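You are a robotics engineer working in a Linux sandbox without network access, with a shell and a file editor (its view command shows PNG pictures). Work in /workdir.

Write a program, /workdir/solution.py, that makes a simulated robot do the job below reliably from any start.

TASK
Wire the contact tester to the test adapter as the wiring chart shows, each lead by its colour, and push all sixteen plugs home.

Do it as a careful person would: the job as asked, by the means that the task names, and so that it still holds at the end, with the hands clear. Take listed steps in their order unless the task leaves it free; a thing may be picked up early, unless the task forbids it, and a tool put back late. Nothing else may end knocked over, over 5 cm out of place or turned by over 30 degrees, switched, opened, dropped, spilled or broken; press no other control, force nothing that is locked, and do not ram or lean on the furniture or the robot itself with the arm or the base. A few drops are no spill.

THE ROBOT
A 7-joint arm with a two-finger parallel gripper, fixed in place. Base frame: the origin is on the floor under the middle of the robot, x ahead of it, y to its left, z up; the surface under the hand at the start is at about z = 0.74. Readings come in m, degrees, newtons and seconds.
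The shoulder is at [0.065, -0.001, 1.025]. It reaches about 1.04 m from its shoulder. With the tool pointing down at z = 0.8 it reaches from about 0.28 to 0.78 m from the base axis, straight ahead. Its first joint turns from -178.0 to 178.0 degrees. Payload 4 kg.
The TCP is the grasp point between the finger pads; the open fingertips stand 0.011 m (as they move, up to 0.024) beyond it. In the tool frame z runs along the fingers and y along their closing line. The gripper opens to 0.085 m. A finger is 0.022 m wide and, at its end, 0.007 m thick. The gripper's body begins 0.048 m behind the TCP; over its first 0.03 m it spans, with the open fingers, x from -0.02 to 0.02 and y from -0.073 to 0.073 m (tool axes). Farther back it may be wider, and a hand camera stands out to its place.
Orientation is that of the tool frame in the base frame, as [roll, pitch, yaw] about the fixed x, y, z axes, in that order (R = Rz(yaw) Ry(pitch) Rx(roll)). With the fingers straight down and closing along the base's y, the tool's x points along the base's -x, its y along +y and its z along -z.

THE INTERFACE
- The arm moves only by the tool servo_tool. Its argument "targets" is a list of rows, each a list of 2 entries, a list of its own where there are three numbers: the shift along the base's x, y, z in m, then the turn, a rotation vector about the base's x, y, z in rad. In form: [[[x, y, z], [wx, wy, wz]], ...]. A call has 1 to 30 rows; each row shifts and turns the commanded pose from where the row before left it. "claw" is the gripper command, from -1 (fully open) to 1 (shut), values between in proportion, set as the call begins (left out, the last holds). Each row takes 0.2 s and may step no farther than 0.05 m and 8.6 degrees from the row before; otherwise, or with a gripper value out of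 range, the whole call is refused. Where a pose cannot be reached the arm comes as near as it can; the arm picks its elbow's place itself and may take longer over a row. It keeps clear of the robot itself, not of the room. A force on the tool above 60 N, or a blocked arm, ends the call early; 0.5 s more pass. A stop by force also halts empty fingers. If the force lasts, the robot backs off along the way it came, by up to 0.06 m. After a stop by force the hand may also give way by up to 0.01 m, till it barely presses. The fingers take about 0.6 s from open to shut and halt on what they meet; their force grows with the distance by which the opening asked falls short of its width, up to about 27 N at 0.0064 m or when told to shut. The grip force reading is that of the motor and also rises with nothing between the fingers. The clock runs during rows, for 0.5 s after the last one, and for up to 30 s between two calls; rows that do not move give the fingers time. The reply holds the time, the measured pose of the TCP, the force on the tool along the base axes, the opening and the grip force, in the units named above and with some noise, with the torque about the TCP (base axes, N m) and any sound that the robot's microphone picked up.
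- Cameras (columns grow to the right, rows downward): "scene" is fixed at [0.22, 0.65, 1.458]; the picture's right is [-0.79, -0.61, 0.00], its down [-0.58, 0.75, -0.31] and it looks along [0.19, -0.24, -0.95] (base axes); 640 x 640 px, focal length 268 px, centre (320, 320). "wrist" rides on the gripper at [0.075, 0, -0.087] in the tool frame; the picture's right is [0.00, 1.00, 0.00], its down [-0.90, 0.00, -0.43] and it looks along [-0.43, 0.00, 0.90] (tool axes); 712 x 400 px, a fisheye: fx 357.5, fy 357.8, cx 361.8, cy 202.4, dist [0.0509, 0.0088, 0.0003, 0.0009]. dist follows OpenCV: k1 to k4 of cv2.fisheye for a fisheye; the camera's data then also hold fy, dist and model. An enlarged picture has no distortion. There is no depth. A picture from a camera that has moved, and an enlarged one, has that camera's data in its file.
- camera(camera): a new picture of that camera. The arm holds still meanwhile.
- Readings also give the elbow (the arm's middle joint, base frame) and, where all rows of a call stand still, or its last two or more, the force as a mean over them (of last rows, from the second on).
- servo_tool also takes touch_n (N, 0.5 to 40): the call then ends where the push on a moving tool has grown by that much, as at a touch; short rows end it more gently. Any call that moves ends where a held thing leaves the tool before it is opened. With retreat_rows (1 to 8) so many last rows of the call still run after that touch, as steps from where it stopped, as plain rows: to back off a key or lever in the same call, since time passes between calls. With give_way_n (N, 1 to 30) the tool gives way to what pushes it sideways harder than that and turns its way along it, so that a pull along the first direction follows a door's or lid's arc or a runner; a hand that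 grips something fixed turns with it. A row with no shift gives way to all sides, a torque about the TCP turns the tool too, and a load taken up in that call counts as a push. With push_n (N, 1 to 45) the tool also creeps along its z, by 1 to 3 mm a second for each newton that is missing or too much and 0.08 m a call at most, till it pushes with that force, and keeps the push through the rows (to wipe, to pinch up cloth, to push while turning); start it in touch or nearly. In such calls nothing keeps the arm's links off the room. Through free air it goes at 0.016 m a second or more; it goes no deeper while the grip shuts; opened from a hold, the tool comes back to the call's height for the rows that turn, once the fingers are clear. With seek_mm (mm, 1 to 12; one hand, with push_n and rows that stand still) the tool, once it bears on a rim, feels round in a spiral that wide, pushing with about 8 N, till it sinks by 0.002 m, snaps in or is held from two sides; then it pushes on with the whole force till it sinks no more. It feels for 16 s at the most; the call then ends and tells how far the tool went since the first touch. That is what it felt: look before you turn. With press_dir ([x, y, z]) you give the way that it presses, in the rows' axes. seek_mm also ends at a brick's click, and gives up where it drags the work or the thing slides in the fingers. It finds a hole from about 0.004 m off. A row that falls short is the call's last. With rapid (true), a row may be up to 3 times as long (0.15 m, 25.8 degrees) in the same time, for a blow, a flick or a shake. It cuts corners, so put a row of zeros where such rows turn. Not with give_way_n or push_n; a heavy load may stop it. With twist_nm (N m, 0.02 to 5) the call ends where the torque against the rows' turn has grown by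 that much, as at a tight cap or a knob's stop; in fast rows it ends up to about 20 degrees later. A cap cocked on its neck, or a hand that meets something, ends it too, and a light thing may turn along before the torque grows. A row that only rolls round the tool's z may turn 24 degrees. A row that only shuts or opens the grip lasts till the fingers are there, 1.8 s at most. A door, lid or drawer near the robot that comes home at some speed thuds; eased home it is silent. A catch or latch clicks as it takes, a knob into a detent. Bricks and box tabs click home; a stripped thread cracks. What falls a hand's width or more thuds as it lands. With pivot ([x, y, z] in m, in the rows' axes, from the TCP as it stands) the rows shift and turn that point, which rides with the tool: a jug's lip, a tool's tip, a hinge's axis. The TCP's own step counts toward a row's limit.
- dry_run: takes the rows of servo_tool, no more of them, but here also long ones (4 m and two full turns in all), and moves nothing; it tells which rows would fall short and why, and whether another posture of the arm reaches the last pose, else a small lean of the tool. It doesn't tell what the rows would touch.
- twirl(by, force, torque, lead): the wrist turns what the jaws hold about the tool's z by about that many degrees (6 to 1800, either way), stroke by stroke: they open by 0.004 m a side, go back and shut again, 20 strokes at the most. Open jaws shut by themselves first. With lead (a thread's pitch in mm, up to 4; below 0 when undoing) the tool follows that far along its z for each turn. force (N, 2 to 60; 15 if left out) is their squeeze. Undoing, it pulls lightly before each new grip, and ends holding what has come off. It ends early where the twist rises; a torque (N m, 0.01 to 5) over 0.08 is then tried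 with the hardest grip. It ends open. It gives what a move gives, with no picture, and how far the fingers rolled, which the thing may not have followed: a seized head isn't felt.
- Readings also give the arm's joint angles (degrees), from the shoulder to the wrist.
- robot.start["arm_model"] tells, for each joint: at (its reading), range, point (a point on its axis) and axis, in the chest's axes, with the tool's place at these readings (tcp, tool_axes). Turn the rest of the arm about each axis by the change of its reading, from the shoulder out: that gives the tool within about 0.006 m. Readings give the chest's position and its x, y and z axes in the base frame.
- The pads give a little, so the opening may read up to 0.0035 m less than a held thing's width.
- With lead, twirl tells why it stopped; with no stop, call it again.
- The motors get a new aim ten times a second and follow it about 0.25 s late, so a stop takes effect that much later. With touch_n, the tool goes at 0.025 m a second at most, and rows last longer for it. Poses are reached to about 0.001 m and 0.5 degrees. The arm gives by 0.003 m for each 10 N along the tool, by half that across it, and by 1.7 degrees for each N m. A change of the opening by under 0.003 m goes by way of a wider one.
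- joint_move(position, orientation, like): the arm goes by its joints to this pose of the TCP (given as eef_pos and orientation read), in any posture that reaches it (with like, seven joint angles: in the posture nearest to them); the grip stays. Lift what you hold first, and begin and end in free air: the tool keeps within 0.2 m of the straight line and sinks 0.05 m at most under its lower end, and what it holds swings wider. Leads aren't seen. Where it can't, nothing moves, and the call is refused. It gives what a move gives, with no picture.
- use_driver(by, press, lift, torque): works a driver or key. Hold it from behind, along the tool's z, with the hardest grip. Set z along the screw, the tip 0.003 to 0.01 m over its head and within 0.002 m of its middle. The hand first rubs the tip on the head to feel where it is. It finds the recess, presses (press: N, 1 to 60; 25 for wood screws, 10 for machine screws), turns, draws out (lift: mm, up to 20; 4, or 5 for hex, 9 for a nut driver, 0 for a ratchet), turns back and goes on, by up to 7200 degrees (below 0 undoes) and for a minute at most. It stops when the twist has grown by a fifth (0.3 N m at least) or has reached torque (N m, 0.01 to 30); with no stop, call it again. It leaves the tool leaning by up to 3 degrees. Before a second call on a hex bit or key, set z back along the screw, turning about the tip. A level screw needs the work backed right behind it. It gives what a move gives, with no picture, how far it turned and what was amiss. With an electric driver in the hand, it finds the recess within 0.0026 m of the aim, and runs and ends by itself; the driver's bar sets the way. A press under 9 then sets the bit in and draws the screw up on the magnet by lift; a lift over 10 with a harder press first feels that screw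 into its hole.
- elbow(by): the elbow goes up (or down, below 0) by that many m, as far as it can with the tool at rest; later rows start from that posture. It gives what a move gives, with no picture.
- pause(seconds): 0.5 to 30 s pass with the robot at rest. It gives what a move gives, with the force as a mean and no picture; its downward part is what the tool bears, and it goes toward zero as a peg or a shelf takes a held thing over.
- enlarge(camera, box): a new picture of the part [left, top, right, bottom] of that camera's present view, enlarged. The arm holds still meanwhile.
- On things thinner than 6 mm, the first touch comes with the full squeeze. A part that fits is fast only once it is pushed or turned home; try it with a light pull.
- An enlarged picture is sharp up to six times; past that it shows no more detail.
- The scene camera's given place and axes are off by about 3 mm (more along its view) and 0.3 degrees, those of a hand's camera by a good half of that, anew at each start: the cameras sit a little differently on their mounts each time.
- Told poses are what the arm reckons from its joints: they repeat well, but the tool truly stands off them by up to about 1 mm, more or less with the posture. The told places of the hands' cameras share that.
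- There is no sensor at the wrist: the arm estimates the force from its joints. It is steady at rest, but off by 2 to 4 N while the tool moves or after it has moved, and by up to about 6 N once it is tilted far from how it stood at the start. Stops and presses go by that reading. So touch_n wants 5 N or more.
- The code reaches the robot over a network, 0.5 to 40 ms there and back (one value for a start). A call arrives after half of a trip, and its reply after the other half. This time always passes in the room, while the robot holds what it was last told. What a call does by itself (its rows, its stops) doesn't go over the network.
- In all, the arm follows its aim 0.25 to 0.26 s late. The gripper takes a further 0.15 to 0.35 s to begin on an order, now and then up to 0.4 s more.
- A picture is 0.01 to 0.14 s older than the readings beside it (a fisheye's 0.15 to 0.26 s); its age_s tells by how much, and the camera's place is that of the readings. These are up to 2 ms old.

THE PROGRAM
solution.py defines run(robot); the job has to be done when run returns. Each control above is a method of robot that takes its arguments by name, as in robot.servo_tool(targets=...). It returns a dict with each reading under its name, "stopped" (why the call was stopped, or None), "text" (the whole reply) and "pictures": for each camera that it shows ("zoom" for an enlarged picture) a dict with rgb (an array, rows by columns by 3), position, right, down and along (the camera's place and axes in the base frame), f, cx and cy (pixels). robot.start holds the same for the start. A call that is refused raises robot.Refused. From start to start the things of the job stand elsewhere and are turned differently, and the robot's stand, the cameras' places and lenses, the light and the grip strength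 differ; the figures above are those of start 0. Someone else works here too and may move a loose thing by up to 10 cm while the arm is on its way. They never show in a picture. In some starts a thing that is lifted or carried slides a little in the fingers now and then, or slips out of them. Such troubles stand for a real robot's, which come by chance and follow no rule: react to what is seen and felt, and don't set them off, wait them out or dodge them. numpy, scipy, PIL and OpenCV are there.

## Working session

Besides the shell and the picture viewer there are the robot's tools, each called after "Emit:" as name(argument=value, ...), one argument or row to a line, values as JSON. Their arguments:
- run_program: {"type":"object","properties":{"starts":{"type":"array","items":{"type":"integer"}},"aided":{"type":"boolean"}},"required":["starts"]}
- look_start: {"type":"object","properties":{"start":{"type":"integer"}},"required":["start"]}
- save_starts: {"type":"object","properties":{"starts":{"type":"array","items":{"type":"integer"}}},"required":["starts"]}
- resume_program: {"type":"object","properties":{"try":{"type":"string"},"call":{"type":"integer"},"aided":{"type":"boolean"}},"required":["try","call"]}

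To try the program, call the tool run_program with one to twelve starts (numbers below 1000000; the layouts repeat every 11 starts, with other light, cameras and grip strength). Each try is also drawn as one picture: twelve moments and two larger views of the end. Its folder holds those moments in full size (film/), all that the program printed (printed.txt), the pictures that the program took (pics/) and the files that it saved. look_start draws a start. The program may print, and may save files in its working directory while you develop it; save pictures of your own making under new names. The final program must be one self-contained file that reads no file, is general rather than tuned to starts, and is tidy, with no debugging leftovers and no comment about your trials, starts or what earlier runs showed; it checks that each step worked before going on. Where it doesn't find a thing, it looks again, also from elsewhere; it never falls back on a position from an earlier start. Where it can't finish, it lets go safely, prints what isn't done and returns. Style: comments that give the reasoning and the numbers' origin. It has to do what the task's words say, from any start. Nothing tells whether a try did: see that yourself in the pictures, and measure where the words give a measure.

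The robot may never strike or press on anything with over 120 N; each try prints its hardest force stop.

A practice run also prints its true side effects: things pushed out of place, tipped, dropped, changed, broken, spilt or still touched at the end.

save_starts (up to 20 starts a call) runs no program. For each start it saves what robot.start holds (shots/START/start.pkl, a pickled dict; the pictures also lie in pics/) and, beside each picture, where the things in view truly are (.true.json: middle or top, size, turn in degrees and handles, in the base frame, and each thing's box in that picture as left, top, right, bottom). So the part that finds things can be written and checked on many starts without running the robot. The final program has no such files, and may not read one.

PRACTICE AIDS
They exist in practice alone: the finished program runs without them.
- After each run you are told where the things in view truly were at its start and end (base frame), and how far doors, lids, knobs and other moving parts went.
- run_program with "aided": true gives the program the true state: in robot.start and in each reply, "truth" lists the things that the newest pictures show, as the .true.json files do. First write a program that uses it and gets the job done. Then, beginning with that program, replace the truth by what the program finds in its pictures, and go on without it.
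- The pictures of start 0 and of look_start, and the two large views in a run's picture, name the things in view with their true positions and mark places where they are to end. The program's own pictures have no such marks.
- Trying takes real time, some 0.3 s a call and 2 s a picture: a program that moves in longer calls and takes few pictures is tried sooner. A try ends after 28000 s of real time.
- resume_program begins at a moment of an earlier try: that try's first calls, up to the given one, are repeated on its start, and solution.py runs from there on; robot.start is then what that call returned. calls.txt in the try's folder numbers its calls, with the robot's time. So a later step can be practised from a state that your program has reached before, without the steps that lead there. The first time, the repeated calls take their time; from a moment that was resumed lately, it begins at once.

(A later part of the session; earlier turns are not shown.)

View /workdir/pics/a.png

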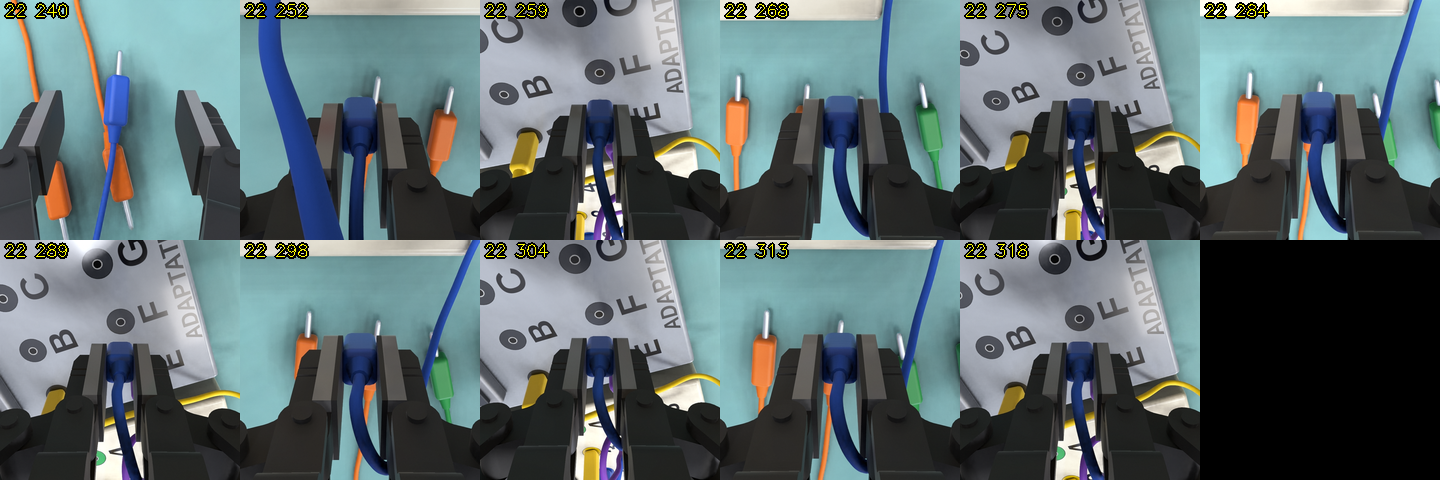

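```bash
cd /workdir; wc -l src/*; cat dev/mk.sh; cat dev/e0.py; cat src/10_base.py src/15_shapes.py
```

```text
   148 src/10_base.py
    81 src/15_shapes.py
   243 src/20_arm.py
    93 src/25_see.py
   122 src/30_bench.py
    67 src/35_chart.py
   392 src/40_plugs.py
   608 src/50_work.py
   236 src/60_job.py
    43 src/90_dev.py
  2033 total
#!/bin/bash
cd /workdir; cat src/[1-8]*.py src/90_dev.py $1 > solution.py; python3 -m pyflakes solution.py 2>/dev/null | head; python3 -c "import ast;ast.parse(open('solution.py').read())"
import collections
import contextlib
import itertools

import cv2
import numpy as np
from scipy import ndimage
from scipy.optimize import least_squares, linear_sum_assignment
from scipy.spatial.transform import Rotation

# ---------------------------------------------------------------------------
# The equipment. Lengths are in m, measured by triangulation in enlarged
# pictures. Bench frame: the origin is on the mat under socket 1, x runs along
# the socket rows toward the adapter, y toward the chart, z up.
# ---------------------------------------------------------------------------
EX, EY, UP = np.eye(3)
NEARLY_UP = UP + 1e-3 * EX          # has a cross product with upright things too
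PANEL_Z = 0.050                     # top of both boxes
RING_R = 0.0095                     # coloured ring round a socket
SOCKETS = {name: np.array([0.042 * (i % 4) + 0.200 * (i // 8), -0.066 * (i % 8 // 4), PANEL_Z])
           for i, name in enumerate("12345678ABCDEFGH")}
PANEL_MIDDLE = np.mean(list(SOCKETS.values()), axis=0)
# The paints, as RGB in neutral light; the tester's rings show them in this order.
PAINTS = {"red": (200, 45, 45), "blue": (45, 85, 200), "yellow": (220, 190, 45),
          "green": (45, 150, 75), "white": (220, 222, 228), "black": (42, 42, 46),
          "orange": (230, 115, 45), "purple": (110, 55, 170)}


class Trouble(Exception):
    """A step didn't work; the caller may look again and repeat it."""


class Snag(Trouble):
    """A wire holds the hand back."""


def unit(v):
    v = np.asarray(v, float)
    return v / (np.linalg.norm(v, axis=-1, keepdims=True) + 1e-12)


def norm(v):
    return np.linalg.norm(v, axis=-1)


def dot(a, b):
    return np.sum(a * b, axis=-1)


def turn(vector):
    """Rotation matrix of a rotation vector."""
    return Rotation.from_rotvec(vector).as_matrix()


def turn_of(matrix):
    """Rotation vector of a rotation matrix."""
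    return Rotation.from_matrix(matrix).as_rotvec()


def apart(pose, other):
    """The distance between two poses; a turn counts as at 10 cm from its axis."""
    return max(norm(pose[0] - other[0]), 0.1 * norm(turn_of(pose[1] @ other[1].T)))


def level(heading):
    """Level unit vector with this heading (degrees from x toward y)."""
    a = np.radians(heading)
    return np.stack([np.cos(a), np.sin(a), np.zeros_like(a)], axis=-1)


def heading_of(v):
    return np.degrees(np.arctan2(v[..., 1], v[..., 0]))


def wrap(degrees):
    return (degrees + 180) % 360 - 180


def tool_axes(heading, dip):
    """Tool axes (as columns) for fingers that point `dip` degrees below the level
    direction `heading` and close level. Below a dip of 90 the camera is on top."""
    h, d = level(heading), np.radians(dip)[..., None]
    x, z = h * np.sin(d) + UP * np.cos(d), h * np.cos(d) - UP * np.sin(d)
    return np.stack([x, np.cross(z, x), z], axis=-1)


def grid(*axes):
    """Every combination of the given values, one flat array for each axis."""
    return [a.ravel() for a in np.meshgrid(*axes, indexing="ij")]


def sample(image, px):
    """Bilinear values of an image at pixel places (pixel centres lie at +0.5)."""
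    flat = (px.reshape(-1, 2) - 0.5).astype(np.float32)
    count = len(flat)
    flat = np.pad(flat, ((0, -count % 1024), (0, 0))).reshape(-1, 1024, 2)  # remap limits a side
    out = cv2.remap(image, flat, None, cv2.INTER_LINEAR, borderMode=cv2.BORDER_CONSTANT)
    return out.reshape((-1,) + image.shape[2:])[:count].reshape(px.shape[:-1] + image.shape[2:])


def blur(image, sigma):
    return cv2.GaussianBlur(image.astype(np.float32), (0, 0), sigma)


class View:
    """A picture without distortion, and its camera (axes: right, down, along as columns)."""

    def __init__(self, picture, place, axes):
        self.rgb, self.f = picture["rgb"], picture["f"]
        self.centre = np.array([picture["cx"], picture["cy"]])
        self.place, self.axes = place, axes
        self.tool = None        # a wrist view's tool pose (place, axes) ...
        self.opening = None     # ... and finger opening
        self.known, self.neutral, self.paints = None, None, {}      # kept by paint_map

    def pixel(self, points):
        q = (points - self.place) @ self.axes
        return self.centre + self.f * q[..., :2] / np.maximum(q[..., 2:], 1e-3)

    def scale(self, point):
        """Pixels for each metre at a point."""
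        return self.f / norm(point - self.place)

    def ray(self, px):
        q = (np.asarray(px, float) - self.centre) / self.f
        return unit(np.concatenate([q, np.ones_like(q[..., :1])], axis=-1) @ self.axes.T)

    def at_height(self, px, z):
        ray = self.ray(px)
        return self.place + ray * ((z - self.place[2]) / ray[..., 2])[..., None]

    def inside(self, points, border=2):
        px = self.pixel(points)
        return np.all((px > border) & (px < np.array(self.rgb.shape[1::-1]) - border), axis=-1)

    def plan(self, xs, ys, z, image=None):
        """The picture (or a map of its size) laid on the level plane at height z."""
        x, y = np.meshgrid(xs, ys)
        points = np.stack([x, y, np.full_like(x, z)], axis=-1)
        return sample(self.rgb if image is None else image, self.pixel(points))


def told_pose(picture):
    """A camera's place and axes in the base frame, as the robot tells them."""
    axes = np.column_stack([picture[k] for k in ("right", "down", "along")])
    return np.array(picture["position"], float), Rotation.from_matrix(axes).as_matrix()


# ---------------------------------------------------------------------------
# Shapes, for keeping clear. A box is (x0, y0, z0, x1, y1, z1).
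# ---------------------------------------------------------------------------
BODY_HALF, BODY_SIDE, BODY_ROUND = 0.016, 0.0065, 0.003     # a plug's 32 x 13 x 13 mm body
PIN_END, TAIL_END = 0.034, -0.026   # along its axis, from the middle of the body
PIN_LENGTH = PIN_END - BODY_HALF
MAT = (-0.42, -0.20, -1.0, 0.75, 0.31, 0.0)
TESTER = (-0.027, -0.124, 0.0, 0.153, 0.096, PANEL_Z)
ADAPTER = (0.173, -0.124, 0.0, 0.353, 0.096, PANEL_Z)
FURNITURE = np.array([MAT, TESTER, ADAPTER,
                      (0.193, 0.030, 0.0, 0.333, 0.090, 0.070),     # the adapter's contact block
                      (-1.50, -0.25, -0.05, -0.44, 0.31, 0.10),     # the next bench and its trays
                      (-1.50, 0.29, -1.0, 1.50, 1.00, 2.0),         # wall behind, with its sill
                      (0.75, -2.00, -1.0, 1.50, 1.00, 2.0)])        # wall on the right
CHART_CORNER = np.array([-0.052, 0.115, 0.0])   # lower left
CHART_WIDTH, CHART_HEIGHT = 0.425, 0.31
CHART_UP = unit([0, 0.165, 0.26])
CORNERS = np.array(list(itertools.product((0, 3), (1, 4), (2, 5))))


def fingertip(opening):
    """How far the fingertips stand beyond the TCP: they swing on 57 mm links."""
    return 0.024 - 0.057 + np.sqrt(0.057 ** 2 - (opening / 2 - 0.006) ** 2)


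def finger_boxes(opening):
    """Pad, its backing and the linkage of both fingers, in the tool frame."""
    y, z = opening / 2, fingertip(opening)
    one = np.array([(-0.011, y, z - 0.038, 0.011, y + 0.007, z),
                    (-0.0075, y + 0.007, z - 0.038, 0.0075, y + 0.017, z - 0.009),
                    (-0.014, y, z - 0.058, 0.014, y + 0.030, z - 0.038),
                    (-0.020, y * 0.6 + 0.002, -0.06, 0.020, 0.064 + y * 0.25, z - 0.058)])
    return np.vstack([one, one[:, [0, 4, 2, 3, 1, 5]] * [1, -1, 1, 1, -1, 1]])


def hand_boxes(opening):
    return np.vstack([finger_boxes(opening),
                      [(-0.030, -0.070, -0.090, 0.030, 0.070, -0.060),      # knuckles
                       (-0.040, -0.040, -0.310, 0.040, 0.040, -0.090),      # body and wrist
                       (0.065, -0.014, -0.118, 0.097, 0.014, -0.087),       # camera
                       (-0.053, -0.016, -0.123, -0.030, 0.016, -0.084),     # block opposite it
                       (0.040, -0.046, -0.165, 0.082, 0.046, -0.140)]])     # the wrist's own module


def box_distance(points, boxes):
    """Distance from points to the nearest of some boxes; below 0 inside."""
    nearest = np.inf
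    for box in np.atleast_2d(boxes).astype(np.float32):
        x, y, z = (np.maximum(box[i] - points[..., i], points[..., i] - box[i + 3]) for i in range(3))
        outside = np.sqrt(sum(np.maximum(d, 0) ** 2 for d in (x, y, z)))
        nearest = np.minimum(nearest, outside + np.minimum(np.maximum(np.maximum(x, y), z), 0))
    return nearest


def room_at(points):
    """Distance from points to the fixed things. The chart may be loose, so it gets 1 cm more."""
    q = points - CHART_CORNER
    chart = np.maximum(q @ np.cross(EX, CHART_UP), abs(q[..., 0] - CHART_WIDTH / 2) - CHART_WIDTH / 2)
    return np.minimum(box_distance(points, FURNITURE), chart - 0.01)


def clearance(p, R, opening):
    """Room between the hand and the fixed things, for tool poses. The pads may come close;
    parts farther back are given a margin that grows to 2 cm."""
    points = np.vstack([np.column_stack(grid(*[
        np.linspace(box[i], box[i + 3], 2 + int((box[i + 3] - box[i]) / 0.036)) for i in range(3)]))
        for box in hand_boxes(opening)])
    margin = np.clip(-0.1 * points[:, 2], 0, 0.02)
    placed = p[..., None, :] + points @ np.swapaxes(R, -1, -2)
    return np.min(room_at(placed.astype(np.float32)) - margin, axis=-1)


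def crowding(p, R, boxes, points):
    """How many of the points lie in or within 1 mm of tool-frame boxes, for each tool pose."""
    counts = np.zeros(len(p))
    for i in range(0, len(p) if len(points) else 0, 200):
        local = ((points - p[i:i + 200, None]) @ R[i:i + 200]).astype(np.float32)
        counts[i:i + 200] = np.sum(box_distance(local, boxes) < 0.001, axis=1)
    return counts
```

```bash
cd /workdir; cat src/20_arm.py src/25_see.py
```

```text
# ---------------------------------------------------------------------------
# The arm, commanded in the bench frame
# ---------------------------------------------------------------------------
FULL_OPENING = 0.085
ROW_SHIFT, ROW_TURN = 0.045, 8.0    # just under the limits of a servo row
SNAG_N = 7      # above the force reading's own error, below the 11 N that pull a plug out


class Arm:
    def __init__(self, robot):
        self.robot = robot
        self.origin, self.frame = np.zeros(3), np.eye(3)    # the bench, in the base frame
        self.take(robot.start)
        self.heard = ""         # the sounds of the latest move
        self.popped = False     # was a plug heard to leave its socket?
        # Rows count from the commanded pose, so that is kept beside the measured one.
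        self.aim_base = self.pose_base
        self.lens = robot.start["pictures"]["wrist"]
        place, axes = told_pose(self.lens)
        p, R = self.pose_base
        self.told_mount = R.T @ (place - p), R.T @ axes     # wrist camera in the tool frame
        self.mount = self.told_mount
        model = robot.start["arm_model"]
        joints = np.array(model["point"]) + robot.start["chest position"]
        self.shoulder_base = np.array([*joints[0, :2], joints[1, 2]])
        self.upper = norm(joints[3] - joints[1])
        self.fore = norm(joints[5] - joints[3])
        self.hand = norm(np.array(model["tcp"]) - model["point"][5])

    def take(self, reply):
        self.reply = reply
        self.pose_base = (np.array(reply["eef_pos"], float),
                          Rotation.from_euler("xyz", reply["orientation"], degrees=True).as_matrix())
        self.opening = reply["gripper_width"]
        self.joints = np.array(reply["joint angles"], float)
        self.touched = "as much as was asked" in (reply.get("stopped") or "")

    def to_bench(self, p, R):
        return (p - self.origin) @ self.frame, self.frame.T @ R

    def to_base(self, p, R):
        return self.origin + self.frame @ p, self.frame @ R

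    @property
    def pose(self):
        return self.to_bench(*self.pose_base)

    @property
    def aim(self):
        return self.to_bench(*self.aim_base)

    @property
    def shoulder(self):
        return (self.shoulder_base - self.origin) @ self.frame

    force = property(lambda self: np.array(self.reply.get("mean force", self.reply["contact_force"])) @ self.frame)  #D
    # ----- reach -----

    def posture(self, p, R):
        """For tool poses: the distance from shoulder to wrist, and the seven joint angles
        (degrees) with the elbow straight up and the wrist bent forward."""
        x, z = R[..., 0], R[..., 2]
        line = p - self.hand * z - self.shoulder
        reach, line = norm(line), unit(line)
        side = unit(np.cross(UP, line))
        lift, bend = (np.arccos(np.clip((reach ** 2 + a ** 2 - b ** 2) / (2 * reach * a), -1, 1))
                      for a, b in [(self.upper, self.fore), (self.fore, self.upper)])
        fore = line * np.cos(bend)[..., None] - np.cross(line, side) * np.sin(bend)[..., None]
        hinge = unit(np.cross(fore, z))
        return reach, np.degrees([
            np.radians(heading_of(line @ self.frame.T)), np.arccos(line[..., 2]) - lift,
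            0 * reach, lift + bend,
            np.arctan2(dot(np.cross(hinge, side), fore), dot(side, hinge)),
            np.arccos(np.clip(dot(fore, z), -1, 1)),
            np.arctan2(dot(x, hinge), dot(x, np.cross(z, hinge)))])

    def ease(self, p, R):
        """How far tool poses stay inside the arm's range: below 0 is out of it, 1 is ample.
        A nearly straight wrist counts as out, because joints 5 and 7 whirl round there."""
        reach, (*_, j5, j6, j7) = self.posture(p, R)
        ahead = (p - self.hand * R[..., 2] - self.shoulder)[..., 1]     # of the robot's own stand
        return np.minimum.reduce([(self.upper + self.fore - 0.012 - reach) / 0.05,
                                  (reach - 0.27) / 0.05,    # the elbow's stop is at 0.245
                                  (ahead - 0.11) / 0.05, (112 - j6) / 15, (j6 - 22) / 18,
                                  (115 - abs(j5)) / 25, (160 - abs(j7)) / 25, np.ones_like(reach)])

    def within_reach(self, place, point, R):
        """The tool pose that brings a point of the tool to a place, with axes R or as nearly so as
        the arm's range and the room allow."""
        lean, roll = grid(np.arange(-20, 71, 5.0), np.arange(-180, 180, 10.0))
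        axis = np.cross(unit((place - self.shoulder) * [1, 1, 0]), UP)
        Rs = turn(np.radians(lean)[:, None] * axis) @ turn(np.radians(roll)[:, None] * UP) @ R
        ps = place - Rs @ point
        cost = abs(lean) / 20 + abs(roll) / 30 + 30 * np.maximum(0.35 - self.ease(ps, Rs), 0)
        best = np.argsort(cost)[:60]
        i = best[np.argmin(cost[best] + 20 * (clearance(ps[best], Rs[best], self.opening) < 0.005))]
        return ps[i], Rs[i]

    def lean_and_roll(self, p, R):
        """Splits an orientation into its lean from straight down (a rotation vector) and its
        heading, the latter unwrapped round the arm's own direction as joint 7 demands."""
        axis = np.cross(-UP, R[:, 2])
        lean = unit(axis) * np.arctan2(norm(axis), -R[2, 2])
        outward = 90 + wrap(heading_of(p - self.hand * R[:, 2] - self.shoulder) - 90)
        expected = outward + self.posture(p, R)[1][6]
        return lean, expected + wrap(heading_of(turn(-lean) @ R[:, 0]) - expected)

    def path(self, stations, point=(0, 0, 0), step=ROW_SHIFT, start=None):
        """Poses, a row apart, through the stations. `point` (tool frame) moves in straight
        lines, and the tool rolls the way round that spares joint 7 its stop."""
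        poses = [start or self.aim]
        for p1, R1 in stations:
            p0, R0 = poses[-1]
            (lean0, roll0), (lean1, roll1) = self.lean_and_roll(p0, R0), self.lean_and_roll(p1, R1)
            if norm(turn_of(R1 @ R0.T)) < 0.2:
                roll1 = roll0 + wrap(roll1 - roll0)
            angle = np.hypot(np.degrees(norm(lean1 - lean0)), roll1 - roll0)
            for count in itertools.count(max(1, int(max(norm(p1 - p0) / step, angle / ROW_TURN)))):
                t = np.linspace(0, 1, count + 1)[:, None]
                Rs = turn(lean0 + t * (lean1 - lean0)) @ tool_axes(
                    roll0 + t[:, 0] * (roll1 - roll0), np.full(count + 1, 90.0))
                ps = (1 - t) * (p0 + R0 @ point) + t * (p1 + R1 @ point) - Rs @ point
                turns = np.degrees(norm(turn_of(Rs[1:] @ Rs[:-1].transpose(0, 2, 1))))
                if norm(np.diff(ps, axis=0)).max() <= step * 1.05 and turns.max() <= ROW_TURN * 1.05:
                    break
            poses += list(zip(ps[1:], Rs[1:]))
        return poses[1:]

    def rows(self, poses):
        poses = [self.aim_base] + [self.to_base(*pose) for pose in poses]
        return [[(p1 - p0).tolist(), turn_of(R1 @ R0.T).tolist()]
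                for (p0, R0), (p1, R1) in zip(poses, poses[1:])]

    # ----- moving -----

    def follow(self, poses, opening=None, rest=0, **options):
        """Runs through the poses and `rest` still rows. Returns why it stopped early, or None."""
        poses = list(poses) + [poses[-1] if len(poses) else self.aim] * rest
        if opening is not None:
            options["claw"] = float(np.clip(1 - 2 * opening / FULL_OPENING, -1, 1))
        self.heard = ""
        for first in range(0, len(poses), 30):
            part = poses[first:first + 30]
            self.take(self.robot.servo_tool(targets=self.rows(part), **options))
            self.heard += str(self.reply.get("heard", ""))
            self.popped |= "pop" in self.heard
            self.aim_base = self.to_base(*part[-1])
            if self.reply["stopped"] or apart(self.pose, self.aim) > 0.025:     # no push bends it so
                if not self.reply["stopped"]: log("SHORT", self.pose[0], self.aim[0], self.joints)  #D
                self.aim_base = self.pose_base
                return self.reply["stopped"] or "it fell short"
        return None

    def travel(self, stations, point=(0, 0, 0), step=ROW_SHIFT, rest=1, feel=False, **options):
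        """Goes through free air. The arm lets its elbow sag sideways as the hand turns, so long
        ways go in stretches with the elbow raised again after each. If it is to `feel` for wires
        and one holds it back, it retraces its way till that is slack, and tries once more."""
        poses = [self.aim] + self.path(stations, point, step)
        at, caught, last = 0, None, len(poses) - 1
        if feel:
            options["touch_n"] = SNAG_N
        while at < last:
            end = last if last - at <= 14 else at + min(14, (last - at) // 2)
            before = self.force  #D
            stopped = self.follow(poses[at + 1:end + 1], rest=rest * (end == last), **options)
            if self.touched:
                here = self.pose
                log("TUG", here[0], self.force - before)  #D
                end = at = min(range(at, end + 1), key=lambda i: apart(poses[i], here))
                while at and apart(poses[at], here) < 0.03:
                    at -= 1
                self.follow(poses[at:max(end, at + 1)][::-1], rest=1)
                if caught and apart(here, caught) < 0.03:
                    raise Snag("a wire holds the hand back")
                caught = here
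                continue
            if not stopped and apart(self.pose, self.aim) > 0.004:
                log("RESYNC", self.pose[0], self.aim[0], self.joints)  #D
                self.aim_base = self.pose_base      # a stop under load leaves the two out of step
                stopped = self.move(*poses[end])
            if not self.reply["stopped"] and abs(self.joints[2]) > 30 and self.pose[0][2] > 0.06:
                self.take(self.robot.elbow(by=0.3))
            if stopped or apart(self.pose, self.aim) > 0.007:
                self.aim_base = self.pose_base
                raise Trouble(f"the arm didn't get there ({stopped or 'it fell short'})")
            at = end

    def contorted(self):
        """Has the wrist flipped or the elbow sunk? Then rows no longer go where `ease` expects."""
        return self.joints[5] < 0 or abs(self.joints[2]) > 70

    def change_posture(self, p, R):
        """Goes to a pose by the joints, ending with the elbow up and the wrist bent forward."""
        place, axes = self.to_base(p, R)
        self.take(self.robot.joint_move(
            position=place.tolist(), like=self.posture(p, R)[1].tolist(),
            orientation=Rotation.from_matrix(axes).as_euler("xyz", degrees=True).tolist()))
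        self.aim_base = self.pose_base

    def unload(self):
        """Brings the commanded pose back to the measured one, so that the arm stops pressing."""
        self.follow([self.pose])

    def move(self, p, R=None, step=ROW_SHIFT, **options):
        station = np.asarray(p, float), self.aim[1] if R is None else R
        return self.follow(self.path([station], step=step), **options)

    def grip(self, opening):
        self.follow([], opening=opening, rest=1)

    # ----- looking -----

    def wrist_view(self, picture):
        """Places a wrist picture by the tool's pose and the calibrated mount. The place that
        comes with a picture wanders by 3 mm against the tool's as the hand turns."""
        p, R = self.to_bench(*picture["tool"])
        view = View(picture, p + R @ self.mount[0], R @ self.mount[1])
        view.tool, view.opening = (p, R), self.opening
        return view

    def snap(self, target, size):
        """An enlarged wrist picture, `size` fisheye pixels wide, round a point."""
        p, R = self.pose
        q = ((target - p) @ R - self.mount[0]) @ self.mount[1]
        angle = np.arctan2(norm(q[:2]), q[2])
        px = unit(q[:2]) * self.lens["f"] * angle * (1 + self.lens["dist"][0] * angle ** 2)
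        px += self.lens["cx"], self.lens["cy"]
        limit = np.array(self.lens["rgb"].shape[1::-1]) - size
        left, top = np.clip(px - size / 2, 0, limit).astype(int).tolist()
        reply = self.robot.enlarge(camera="wrist", box=[left, top, left + size, top + size])
        return dict(reply["pictures"]["zoom"], tool=self.pose_base)

    def look(self, target, size=400):
        return self.wrist_view(self.snap(target, size))

    def viewpoint(self, target, distance, R, above=0.0):
        """The tool pose with axes R whose camera sees `target` from that distance, `above`
        degrees over the middle of its picture (the fingers fill the lower part)."""
        a = np.radians(above)
        sight = self.mount[1] @ [0, -np.sin(a), np.cos(a)]
        return target - R @ (self.mount[0] + distance * sight), R


# ---------------------------------------------------------------------------
# Fitting by edges and by colours
# ---------------------------------------------------------------------------
def climb(score, x, steps, halvings):
    """Pattern search for a maximum. `score` takes an array with a parameter set in each row."""
    moves = np.array(list(itertools.product((0, -1, 1), repeat=len(x))))
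    moves = moves[np.count_nonzero(moves, axis=1) <= 3] * np.asarray(steps)
    for _ in range(halvings + 1):
        for _ in range(12):
            values = score(x + moves)
            x = x + moves[values.argmax()]
            if values.argmax() == 0:
                break
        moves = moves / 2
    return x, values.max()


def edge_map(view, sigma):
    """Colour gradients, scaled so that a step by a tenth of the brightness gives about 1."""
    gy, gx = np.gradient(blur(np.log(view.rgb + 25.0), sigma), axis=(0, 1))
    gain = np.float32(25 * np.hypot(sigma, 1))
    return gx * gain, gy * gain


def edge_support(view, edges, points, normals):
    """0 to 1 for each point: is there an edge across this (unit) normal in the picture?"""
    px = view.pixel(points)
    n = unit(view.pixel(points + 0.0005 * normals) - px).astype(np.float32)
    gx, gy = sample(edges[0], px), sample(edges[1], px)
    across = norm(gx * n[..., :1] + gy * n[..., 1:])
    along = norm(gy * n[..., :1] - gx * n[..., 1:])
    strength = np.maximum(across - along, 0)
    return strength / (strength + 2)


def ramp(x, zero, one):
    return np.clip((x - zero) / (one - zero), 0, 1)


def in_sight(view):
    """1 where a wrist picture shows the room, 0 where the fingers are in the way."""
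    mask = np.ones(view.rgb.shape[:2], np.float32)
    p, R = view.tool
    for box in finger_boxes(view.opening):
        px = view.pixel(p + box[CORNERS] @ R.T)
        cv2.fillConvexPoly(mask, cv2.convexHull(px.astype(np.int32)), 0)
    return cv2.erode(mask, np.ones((7, 7)))


def balanced(view):
    """The picture in neutral light, judged by the bench's large surfaces of known colour."""
    surfaces = [((-0.40, -0.06), (-0.18, 0.28), 0, (107, 150, 154)),
                ((0.39, 0.72), (-0.18, 0.28), 0, (107, 150, 154)),
                ((-0.06, 0.39), (-0.19, -0.15), 0, (107, 150, 154)),
                ((-0.02, 0.145), (-0.11, 0.03), PANEL_Z, (218, 213, 199)),
                ((0.18, 0.345), (-0.11, 0.02), PANEL_Z, (160, 163, 177))]
    gains, weights = [np.zeros(3)], [1e-9]
    for xs, ys, z, colour in surfaces:
        points = np.column_stack(grid(np.arange(*xs, 0.004), np.arange(*ys, 0.004), [z]))
        px = view.pixel(points)
        px = px[sample(view.known, px) > 0.99]
        if len(px) > 10:
            gains.append(np.log(colour / (np.median(sample(view.rgb, px), axis=0) + 0.5)))
            weights.append(float(len(px)) ** 2)
    return blur(view.rgb, 0.8) * np.exp(np.average(gains, 0, weights)).astype(np.float32)


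def paint_map(view, colour):
    """0 to 1 for each pixel: is it of this lead's colour? The plugs' sheen adds white, which
    leaves the hue as it is, so hue decides; white and black are the greyless extremes."""
    if not view.paints:
        view.known = in_sight(view)
        view.neutral = balanced(view)
    if colour not in view.paints:
        hue, saturation, value = cv2.split(cv2.cvtColor(view.neutral, cv2.COLOR_RGB2HSV))
        red, _, blue = cv2.split(blur(view.neutral, 1) + 1)
        if colour == "white":       # the tester is cream: 9 % less blue than red
            fit = ramp(value, 120, 145) * ramp(saturation, 0.2, 0.13) * ramp(blue / red, 0.935, 0.965)
        elif colour == "black":     # grey on top; its flanks mirror the mat, but darker than shadows
            across = int(0.022 * view.f / view.place[2])
            shade = value / (cv2.morphologyEx(value, cv2.MORPH_CLOSE, np.ones((across, across))) + 1)
            fit = np.maximum(ramp(value, 120, 100) * ramp(saturation, 0.17, 0.1),
                             ramp(value, 110, 90) * ramp(saturation, 0.5, 0.4) * ramp(shade, 0.58, 0.48))
        else:
            low, high, pale = {"red": (-22, 10, 0.35), "orange": (12, 35, 0.45),
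                               "yellow": (38, 68, 0.45), "green": (105, 162, 0.28),
                               "blue": (208, 242, 0.33), "purple": (250, 300, 0.28)}[colour]
            off = abs(wrap(hue - (low + high) / 2)) - (high - low) / 2
            fit = ramp(off, 2, -2) * ramp(saturation, pale - 0.06, pale + 0.06) * ramp(value, 35, 55)
        view.paints[colour] = (fit * view.known).astype(np.float32)
    return view.paints[colour]
```

```bash
cd /workdir; cat src/30_bench.py src/35_chart.py
```

```text
# ---------------------------------------------------------------------------
# Finding the bench and calibrating the wrist camera on its sockets
# ---------------------------------------------------------------------------
MAT_HEIGHT = 0.74       # "about", says the job; the calibration refines it


def find_panel(picture):
    """The bench's origin and frame, to about 1 cm, from the pattern of the sixteen rings in
    a scene picture."""
    cell, half = 0.003, 66      # a ring is 6 cells wide; the pattern fits in 132 cells

    def spots(rgb):
        light = np.log(rgb.astype(np.float32) + 15)
        return np.clip(blur(light, 1) - blur(light, 3.5), -0.25, 0.25)

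    xs, ys = np.arange(-0.4, 1.1, cell), np.arange(-1.0, 1.0, cell)     # the arm's reach
    seen = spots(View(picture, *told_pose(picture)).plan(xs, ys, MAT_HEIGHT + PANEL_Z))

    def match(heading):
        frame = turn(np.radians(heading) * UP)
        pattern = np.full((2 * half, 2 * half, 3), (190, 190, 180), np.uint8)
        for socket, paint in zip(SOCKETS.values(), list(PAINTS.values()) + [(80, 80, 78)] * 8):
            at = ((frame @ (socket - PANEL_MIDDLE))[:2] / cell + half) * 16
            cv2.circle(pattern, at.astype(int).tolist(), int(RING_R / cell * 16), paint, -1,
                       cv2.LINE_AA, 4)
        _, score, _, (i, j) = cv2.minMaxLoc(cv2.matchTemplate(seen, spots(pattern), cv2.TM_CCORR))
        middle = np.array([xs[i + half], ys[j + half], MAT_HEIGHT + PANEL_Z])
        return score, heading, middle - frame @ PANEL_MIDDLE, frame

    rough = max(match(heading) for heading in range(-180, 180, 3))[1]
    return max(match(rough + d) for d in np.arange(-2, 2.1, 0.5))[2:]


def find_ring(view, near, search):
    """The pixel of the socket whose ring lies within `search` of a point, or None."""
    cell = 0.00025
    offsets = np.arange(-round((search + 0.012) / cell), round((search + 0.012) / cell) + 1) * cell
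    if not view.inside(near + level(np.arange(0, 360, 45.0)) * (search + 0.012)).all():
        return None
    patch = blur(np.log(view.plan(near[0] + offsets, near[1] + offsets, near[2]) + 20.0), 1)
    gy, gx = np.gradient(patch, axis=(0, 1))
    # Edge directions as doubled angles, so that light-to-dark and dark-to-light count alike.
    edges = np.sum((gx + 1j * gy) ** 2, axis=2)
    edges /= abs(edges) + 0.03 ** 2
    around = np.add.outer(1j * np.arange(-47, 48), np.arange(-47, 48)) * cell
    weight = np.exp(-((abs(around) - RING_R) / 0.0005) ** 2)
    circle = weight / weight.sum() * np.exp(2j * np.angle(around))
    fit = cv2.matchTemplate(*[np.dstack([a.real, a.imag]).astype(np.float32)
                              for a in (edges, circle)], cv2.TM_CCORR)
    if fit.max() < 0.55:        # under about three quarters of the rim are in sight
        return None
    j, i = ndimage.center_of_mass(np.maximum(fit - 0.8 * fit.max(), 0))
    return view.pixel(near + [offsets[47] + i * cell, offsets[47] + j * cell, 0])


def camera_by_fingers(pictures, mount):
    """The camera's place in the tool frame, from the grey flanks of the wide open finger pads.
    They lie at x = 11 mm, from 1.6 to 6.5 mm behind the gripping faces, and are 37.5 mm long."""
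    tip, face = fingertip(FULL_OPENING), 0.04265
    marks = [((0.011, side * (face + y), tip - z), EY) for side in (-1, 1)
             for y in (0.0016, 0.0065) for z in np.linspace(0.008, 0.035, 6)]
    marks += [((0.011, side * (face + y), tip - z), UP) for side in (-1, 1)
              for y in np.linspace(0.0022, 0.006, 4) for z in (0.0047, 0.0375)]
    points, normals = np.array(marks).transpose(1, 0, 2)
    views = [View(picture, *mount) for picture in pictures]

    def scorer(sigma):
        maps = [edge_map(view, sigma) for view in views]
        # An edge's normal in the picture is square to the edge and to the line of sight.
        across = unit(np.cross(np.cross(normals, EX), points - mount[0]))
        return lambda x: np.mean([edge_support(view, edges, points - x[:, None], across).mean(axis=1)
                                  for view, edges in zip(views, maps)], axis=0)

    tries = np.column_stack(grid(*[np.arange(-0.006, 0.0061, 0.0005)] * 3))
    shift, value = climb(scorer(1.0), tries[scorer(2.0)(tries).argmax()], [0.0003] * 3, 3)
    log("fingers", mount[0], mount[0] + shift, value)  #D
    return mount[0] + shift


def adjust(arm, sightings):
    """Fits the bench's pose and the camera's aim to sightings (picture, socket, pixel). Each
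    picture may be off a little by itself, as the arm is. Returns the median error in pixels."""
    origin, frame = arm.origin, arm.frame
    pictures = {id(picture): picture for picture, _, _ in sightings}

    def errors(x):
        arm.origin, arm.frame = origin + x[:3], turn(x[3] * UP) @ frame
        arm.mount = arm.mount[0], turn(x[4:7]) @ arm.told_mount[1]
        views = {key: arm.wrist_view(picture) for key, picture in pictures.items()}
        offsets = dict(zip(pictures, x[7:].reshape(-1, 3)))
        misses = [views[id(picture)].pixel(socket + offsets[id(picture)]) - px
                  for picture, socket, px in sightings]
        # Weighed against a pixel: 0.2 degrees of the told aim, 0.7 mm of the told place.
        return np.concatenate([*misses, x[4:7] / 0.0035, x[7:] / 0.0007])

    best = least_squares(errors, np.zeros(7 + 3 * len(pictures)), x_scale=0.001, loss="soft_l1").x
    log("   offs", (best[4:] * 1000).round(1))  #D
    return np.median(norm(errors(best)[:2 * len(sightings)].reshape(-1, 2)))


def calibrate(arm, scene):
    """Sets the arm's bench frame and camera mount from views of the sockets."""
    arm.origin, arm.frame = find_panel(scene)
    sightings, pictures = [], []
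    for heading, dip in [(140, 75), (90, 72), (40, 75)]:
        arm.travel([arm.viewpoint(PANEL_MIDDLE, 0.32, tool_axes(heading, dip), above=6)],
                   opening=FULL_OPENING, rest=2)
        pictures.append(arm.snap(PANEL_MIDDLE, 400))
        view = arm.wrist_view(pictures[-1])
        search = 0.005 if sightings else 0.018
        found = [(pictures[-1], socket, find_ring(view, socket, search)) for socket in SOCKETS.values()]
        sightings += [sighting for sighting in found if sighting[2] is not None]
        if len(sightings) < 8:
            raise Trouble("the sockets aren't where the scene camera suggested")
        adjust(arm, sightings)
    arm.mount = camera_by_fingers(pictures, arm.mount), arm.mount[1]
    error = adjust(arm, sightings)
    log("calib", len(sightings), error, arm.origin, heading_of(arm.frame[:, 0]), arm.shoulder)  #D
    if len(sightings) < 24 or error > 1.5:
        raise Trouble("the wrist camera's views of the sockets don't agree")


# ---------------------------------------------------------------------------
# Reading the chart: two columns of four lines, each with digit, colour bar and letter
# ---------------------------------------------------------------------------
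DIGIT_SHAPES = """
..#######  .+#####..  .+#####..  ..+#####.  +#######+  .+#####+.  #########  .+#####+.
#########  ####+####  ####.###+  ..######.  +###++++.  ####.###+  +++++####  ####+####
...+#####  ###+.+###  ###..+###  ..######.  +###++...  ###..+##+  .....###+  ###..+###
...+#####  .++..####  ....####.  .##+.###.  +#######+  ###+.++..  ....###+.  +#######+
....#####  ....###+.  ....####.  .##..###.  +##+.+###  #########  ...####..  +#######+
....#####  ..+####..  +++..+###  ###..###.  +++..+###  ###+.+###  ..####...  ###..+###
....#####  .####....  ###..+###  #########  ###+.+###  ###..+###  .+###....  ###..+###
....#####  .####++++  ####+####  #########  ####+###+  ####+###+  .####....  ####+####
....#####  +########  .+#####..  .....###.  .+#####+.  .+#####+.  .###+....  .+#####+."""
LETTER_SHAPES = """
.+#####..  ########.  .+#####+.  ########.  #########  #########  .+#####+.  ###...###
.######+.  ###+.####  ####+####  ####+####  #####++++  #####++++  ####+####  ###+.+###
.###.###.  ###+.+###  ###+.+###  ###+.+###  ####+....  ####+....  ###+.+###  ###+.+###
.###.###.  ########.  ###+..+++  ###+..###  #####+++.  ########+  ###+.....  #########
+##+.###.  ########.  ###+.....  ###+..###  #########  #########  ###+.####  #########
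+##+.###.  ###+.+###  ###+..###  ###+.+###  ####+....  ####+....  ###+.+###  ###+.+###
########+  ###+.+###  ###+.+###  ###+.+###  ####.....  ####+....  ###..+###  ###+.+###
###+.+###  ####+####  ####+####  ####+###+  ####+++++  ####+....  ####+####  ###+.+###
###...###  #######+.  .+#####+.  ########.  #########  ####+....  .+####+##  ###+..###"""


def best_order(misfits, limit):
    """Gives each row its own column, as every socket and every lead appears once on the chart."""
    rows, columns = linear_sum_assignment(misfits)
    log("chart", misfits[rows, columns].round(3), np.sort(misfits, axis=1)[:, 1].round(3))  #D
    if misfits[rows, columns].max() > limit:
        raise Trouble("the chart can't be read")
    return columns


def read_glyphs(ink, boxes, shapes):
    shapes = np.array([[[".+#".index(c) / 2 for c in word] for word in line.split()]
                       for line in shapes.strip().splitlines()]).transpose(1, 0, 2)
    glyphs = np.array([cv2.resize(ink[y:y + h, x:x + w], (9, 9), interpolation=cv2.INTER_AREA)
                       for x, y, w, h in boxes])
    return best_order(np.mean((glyphs[:, None] - shapes) ** 2, axis=(2, 3)), 0.1)


def read_chart(view):
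    """The two sockets of each lead, by its colour."""
    across, up = np.meshgrid(np.arange(-0.02, CHART_WIDTH + 0.02, 0.0005),
                             np.arange(CHART_HEIGHT, 0.03, -0.0005))
    points = CHART_CORNER + across[..., None] * EX + up[..., None] * CHART_UP
    sheet = blur(sample(view.rgb, view.pixel(points)), 1)
    sheet /= cv2.morphologyEx(sheet, cv2.MORPH_CLOSE, np.ones((45, 45))) + 1    # the paper becomes 1
    ink = ((sheet.max(axis=2) < 0.55) & view.inside(points, 5)).astype(np.float32)
    # The sockets' names are the only print that is about 20 mm wide and 38 mm tall, and they
    # stand in columns of four.
    boxes = [tuple(box[:4]) for box in cv2.connectedComponentsWithStats(ink.astype(np.uint8))[2]
             if 20 < box[2] < 54 and 64 < box[3] < 90]
    middles = np.array([x + w / 2 for x, _, w, _ in boxes])
    boxes = sorted(box for box, x in zip(boxes, middles) if np.sum(abs(middles - x) < 25) == 4)
    if len(boxes) != 16:
        raise Trouble("the chart isn't wholly in sight")
    columns = [sorted(boxes[i:i + 4], key=lambda box: box[1]) for i in range(0, 16, 4)]
    digits, letters = columns[0] + columns[2], columns[1] + columns[3]
    bars = np.array([sheet[y + h * 3 // 4, x + w + 40:end - 40].mean(axis=0)
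                     for (x, y, w, h), (end, *_) in zip(digits, letters)])
    colours = best_order(norm(bars[:, None] - np.array(list(PAINTS.values())) / 220), 0.35)
    return {list(PAINTS)[c]: ("12345678"[d], "ABCDEFGH"[a]) for c, d, a in zip(
        colours, read_glyphs(ink, digits, DIGIT_SHAPES), read_glyphs(ink, letters, LETTER_SHAPES))}
```

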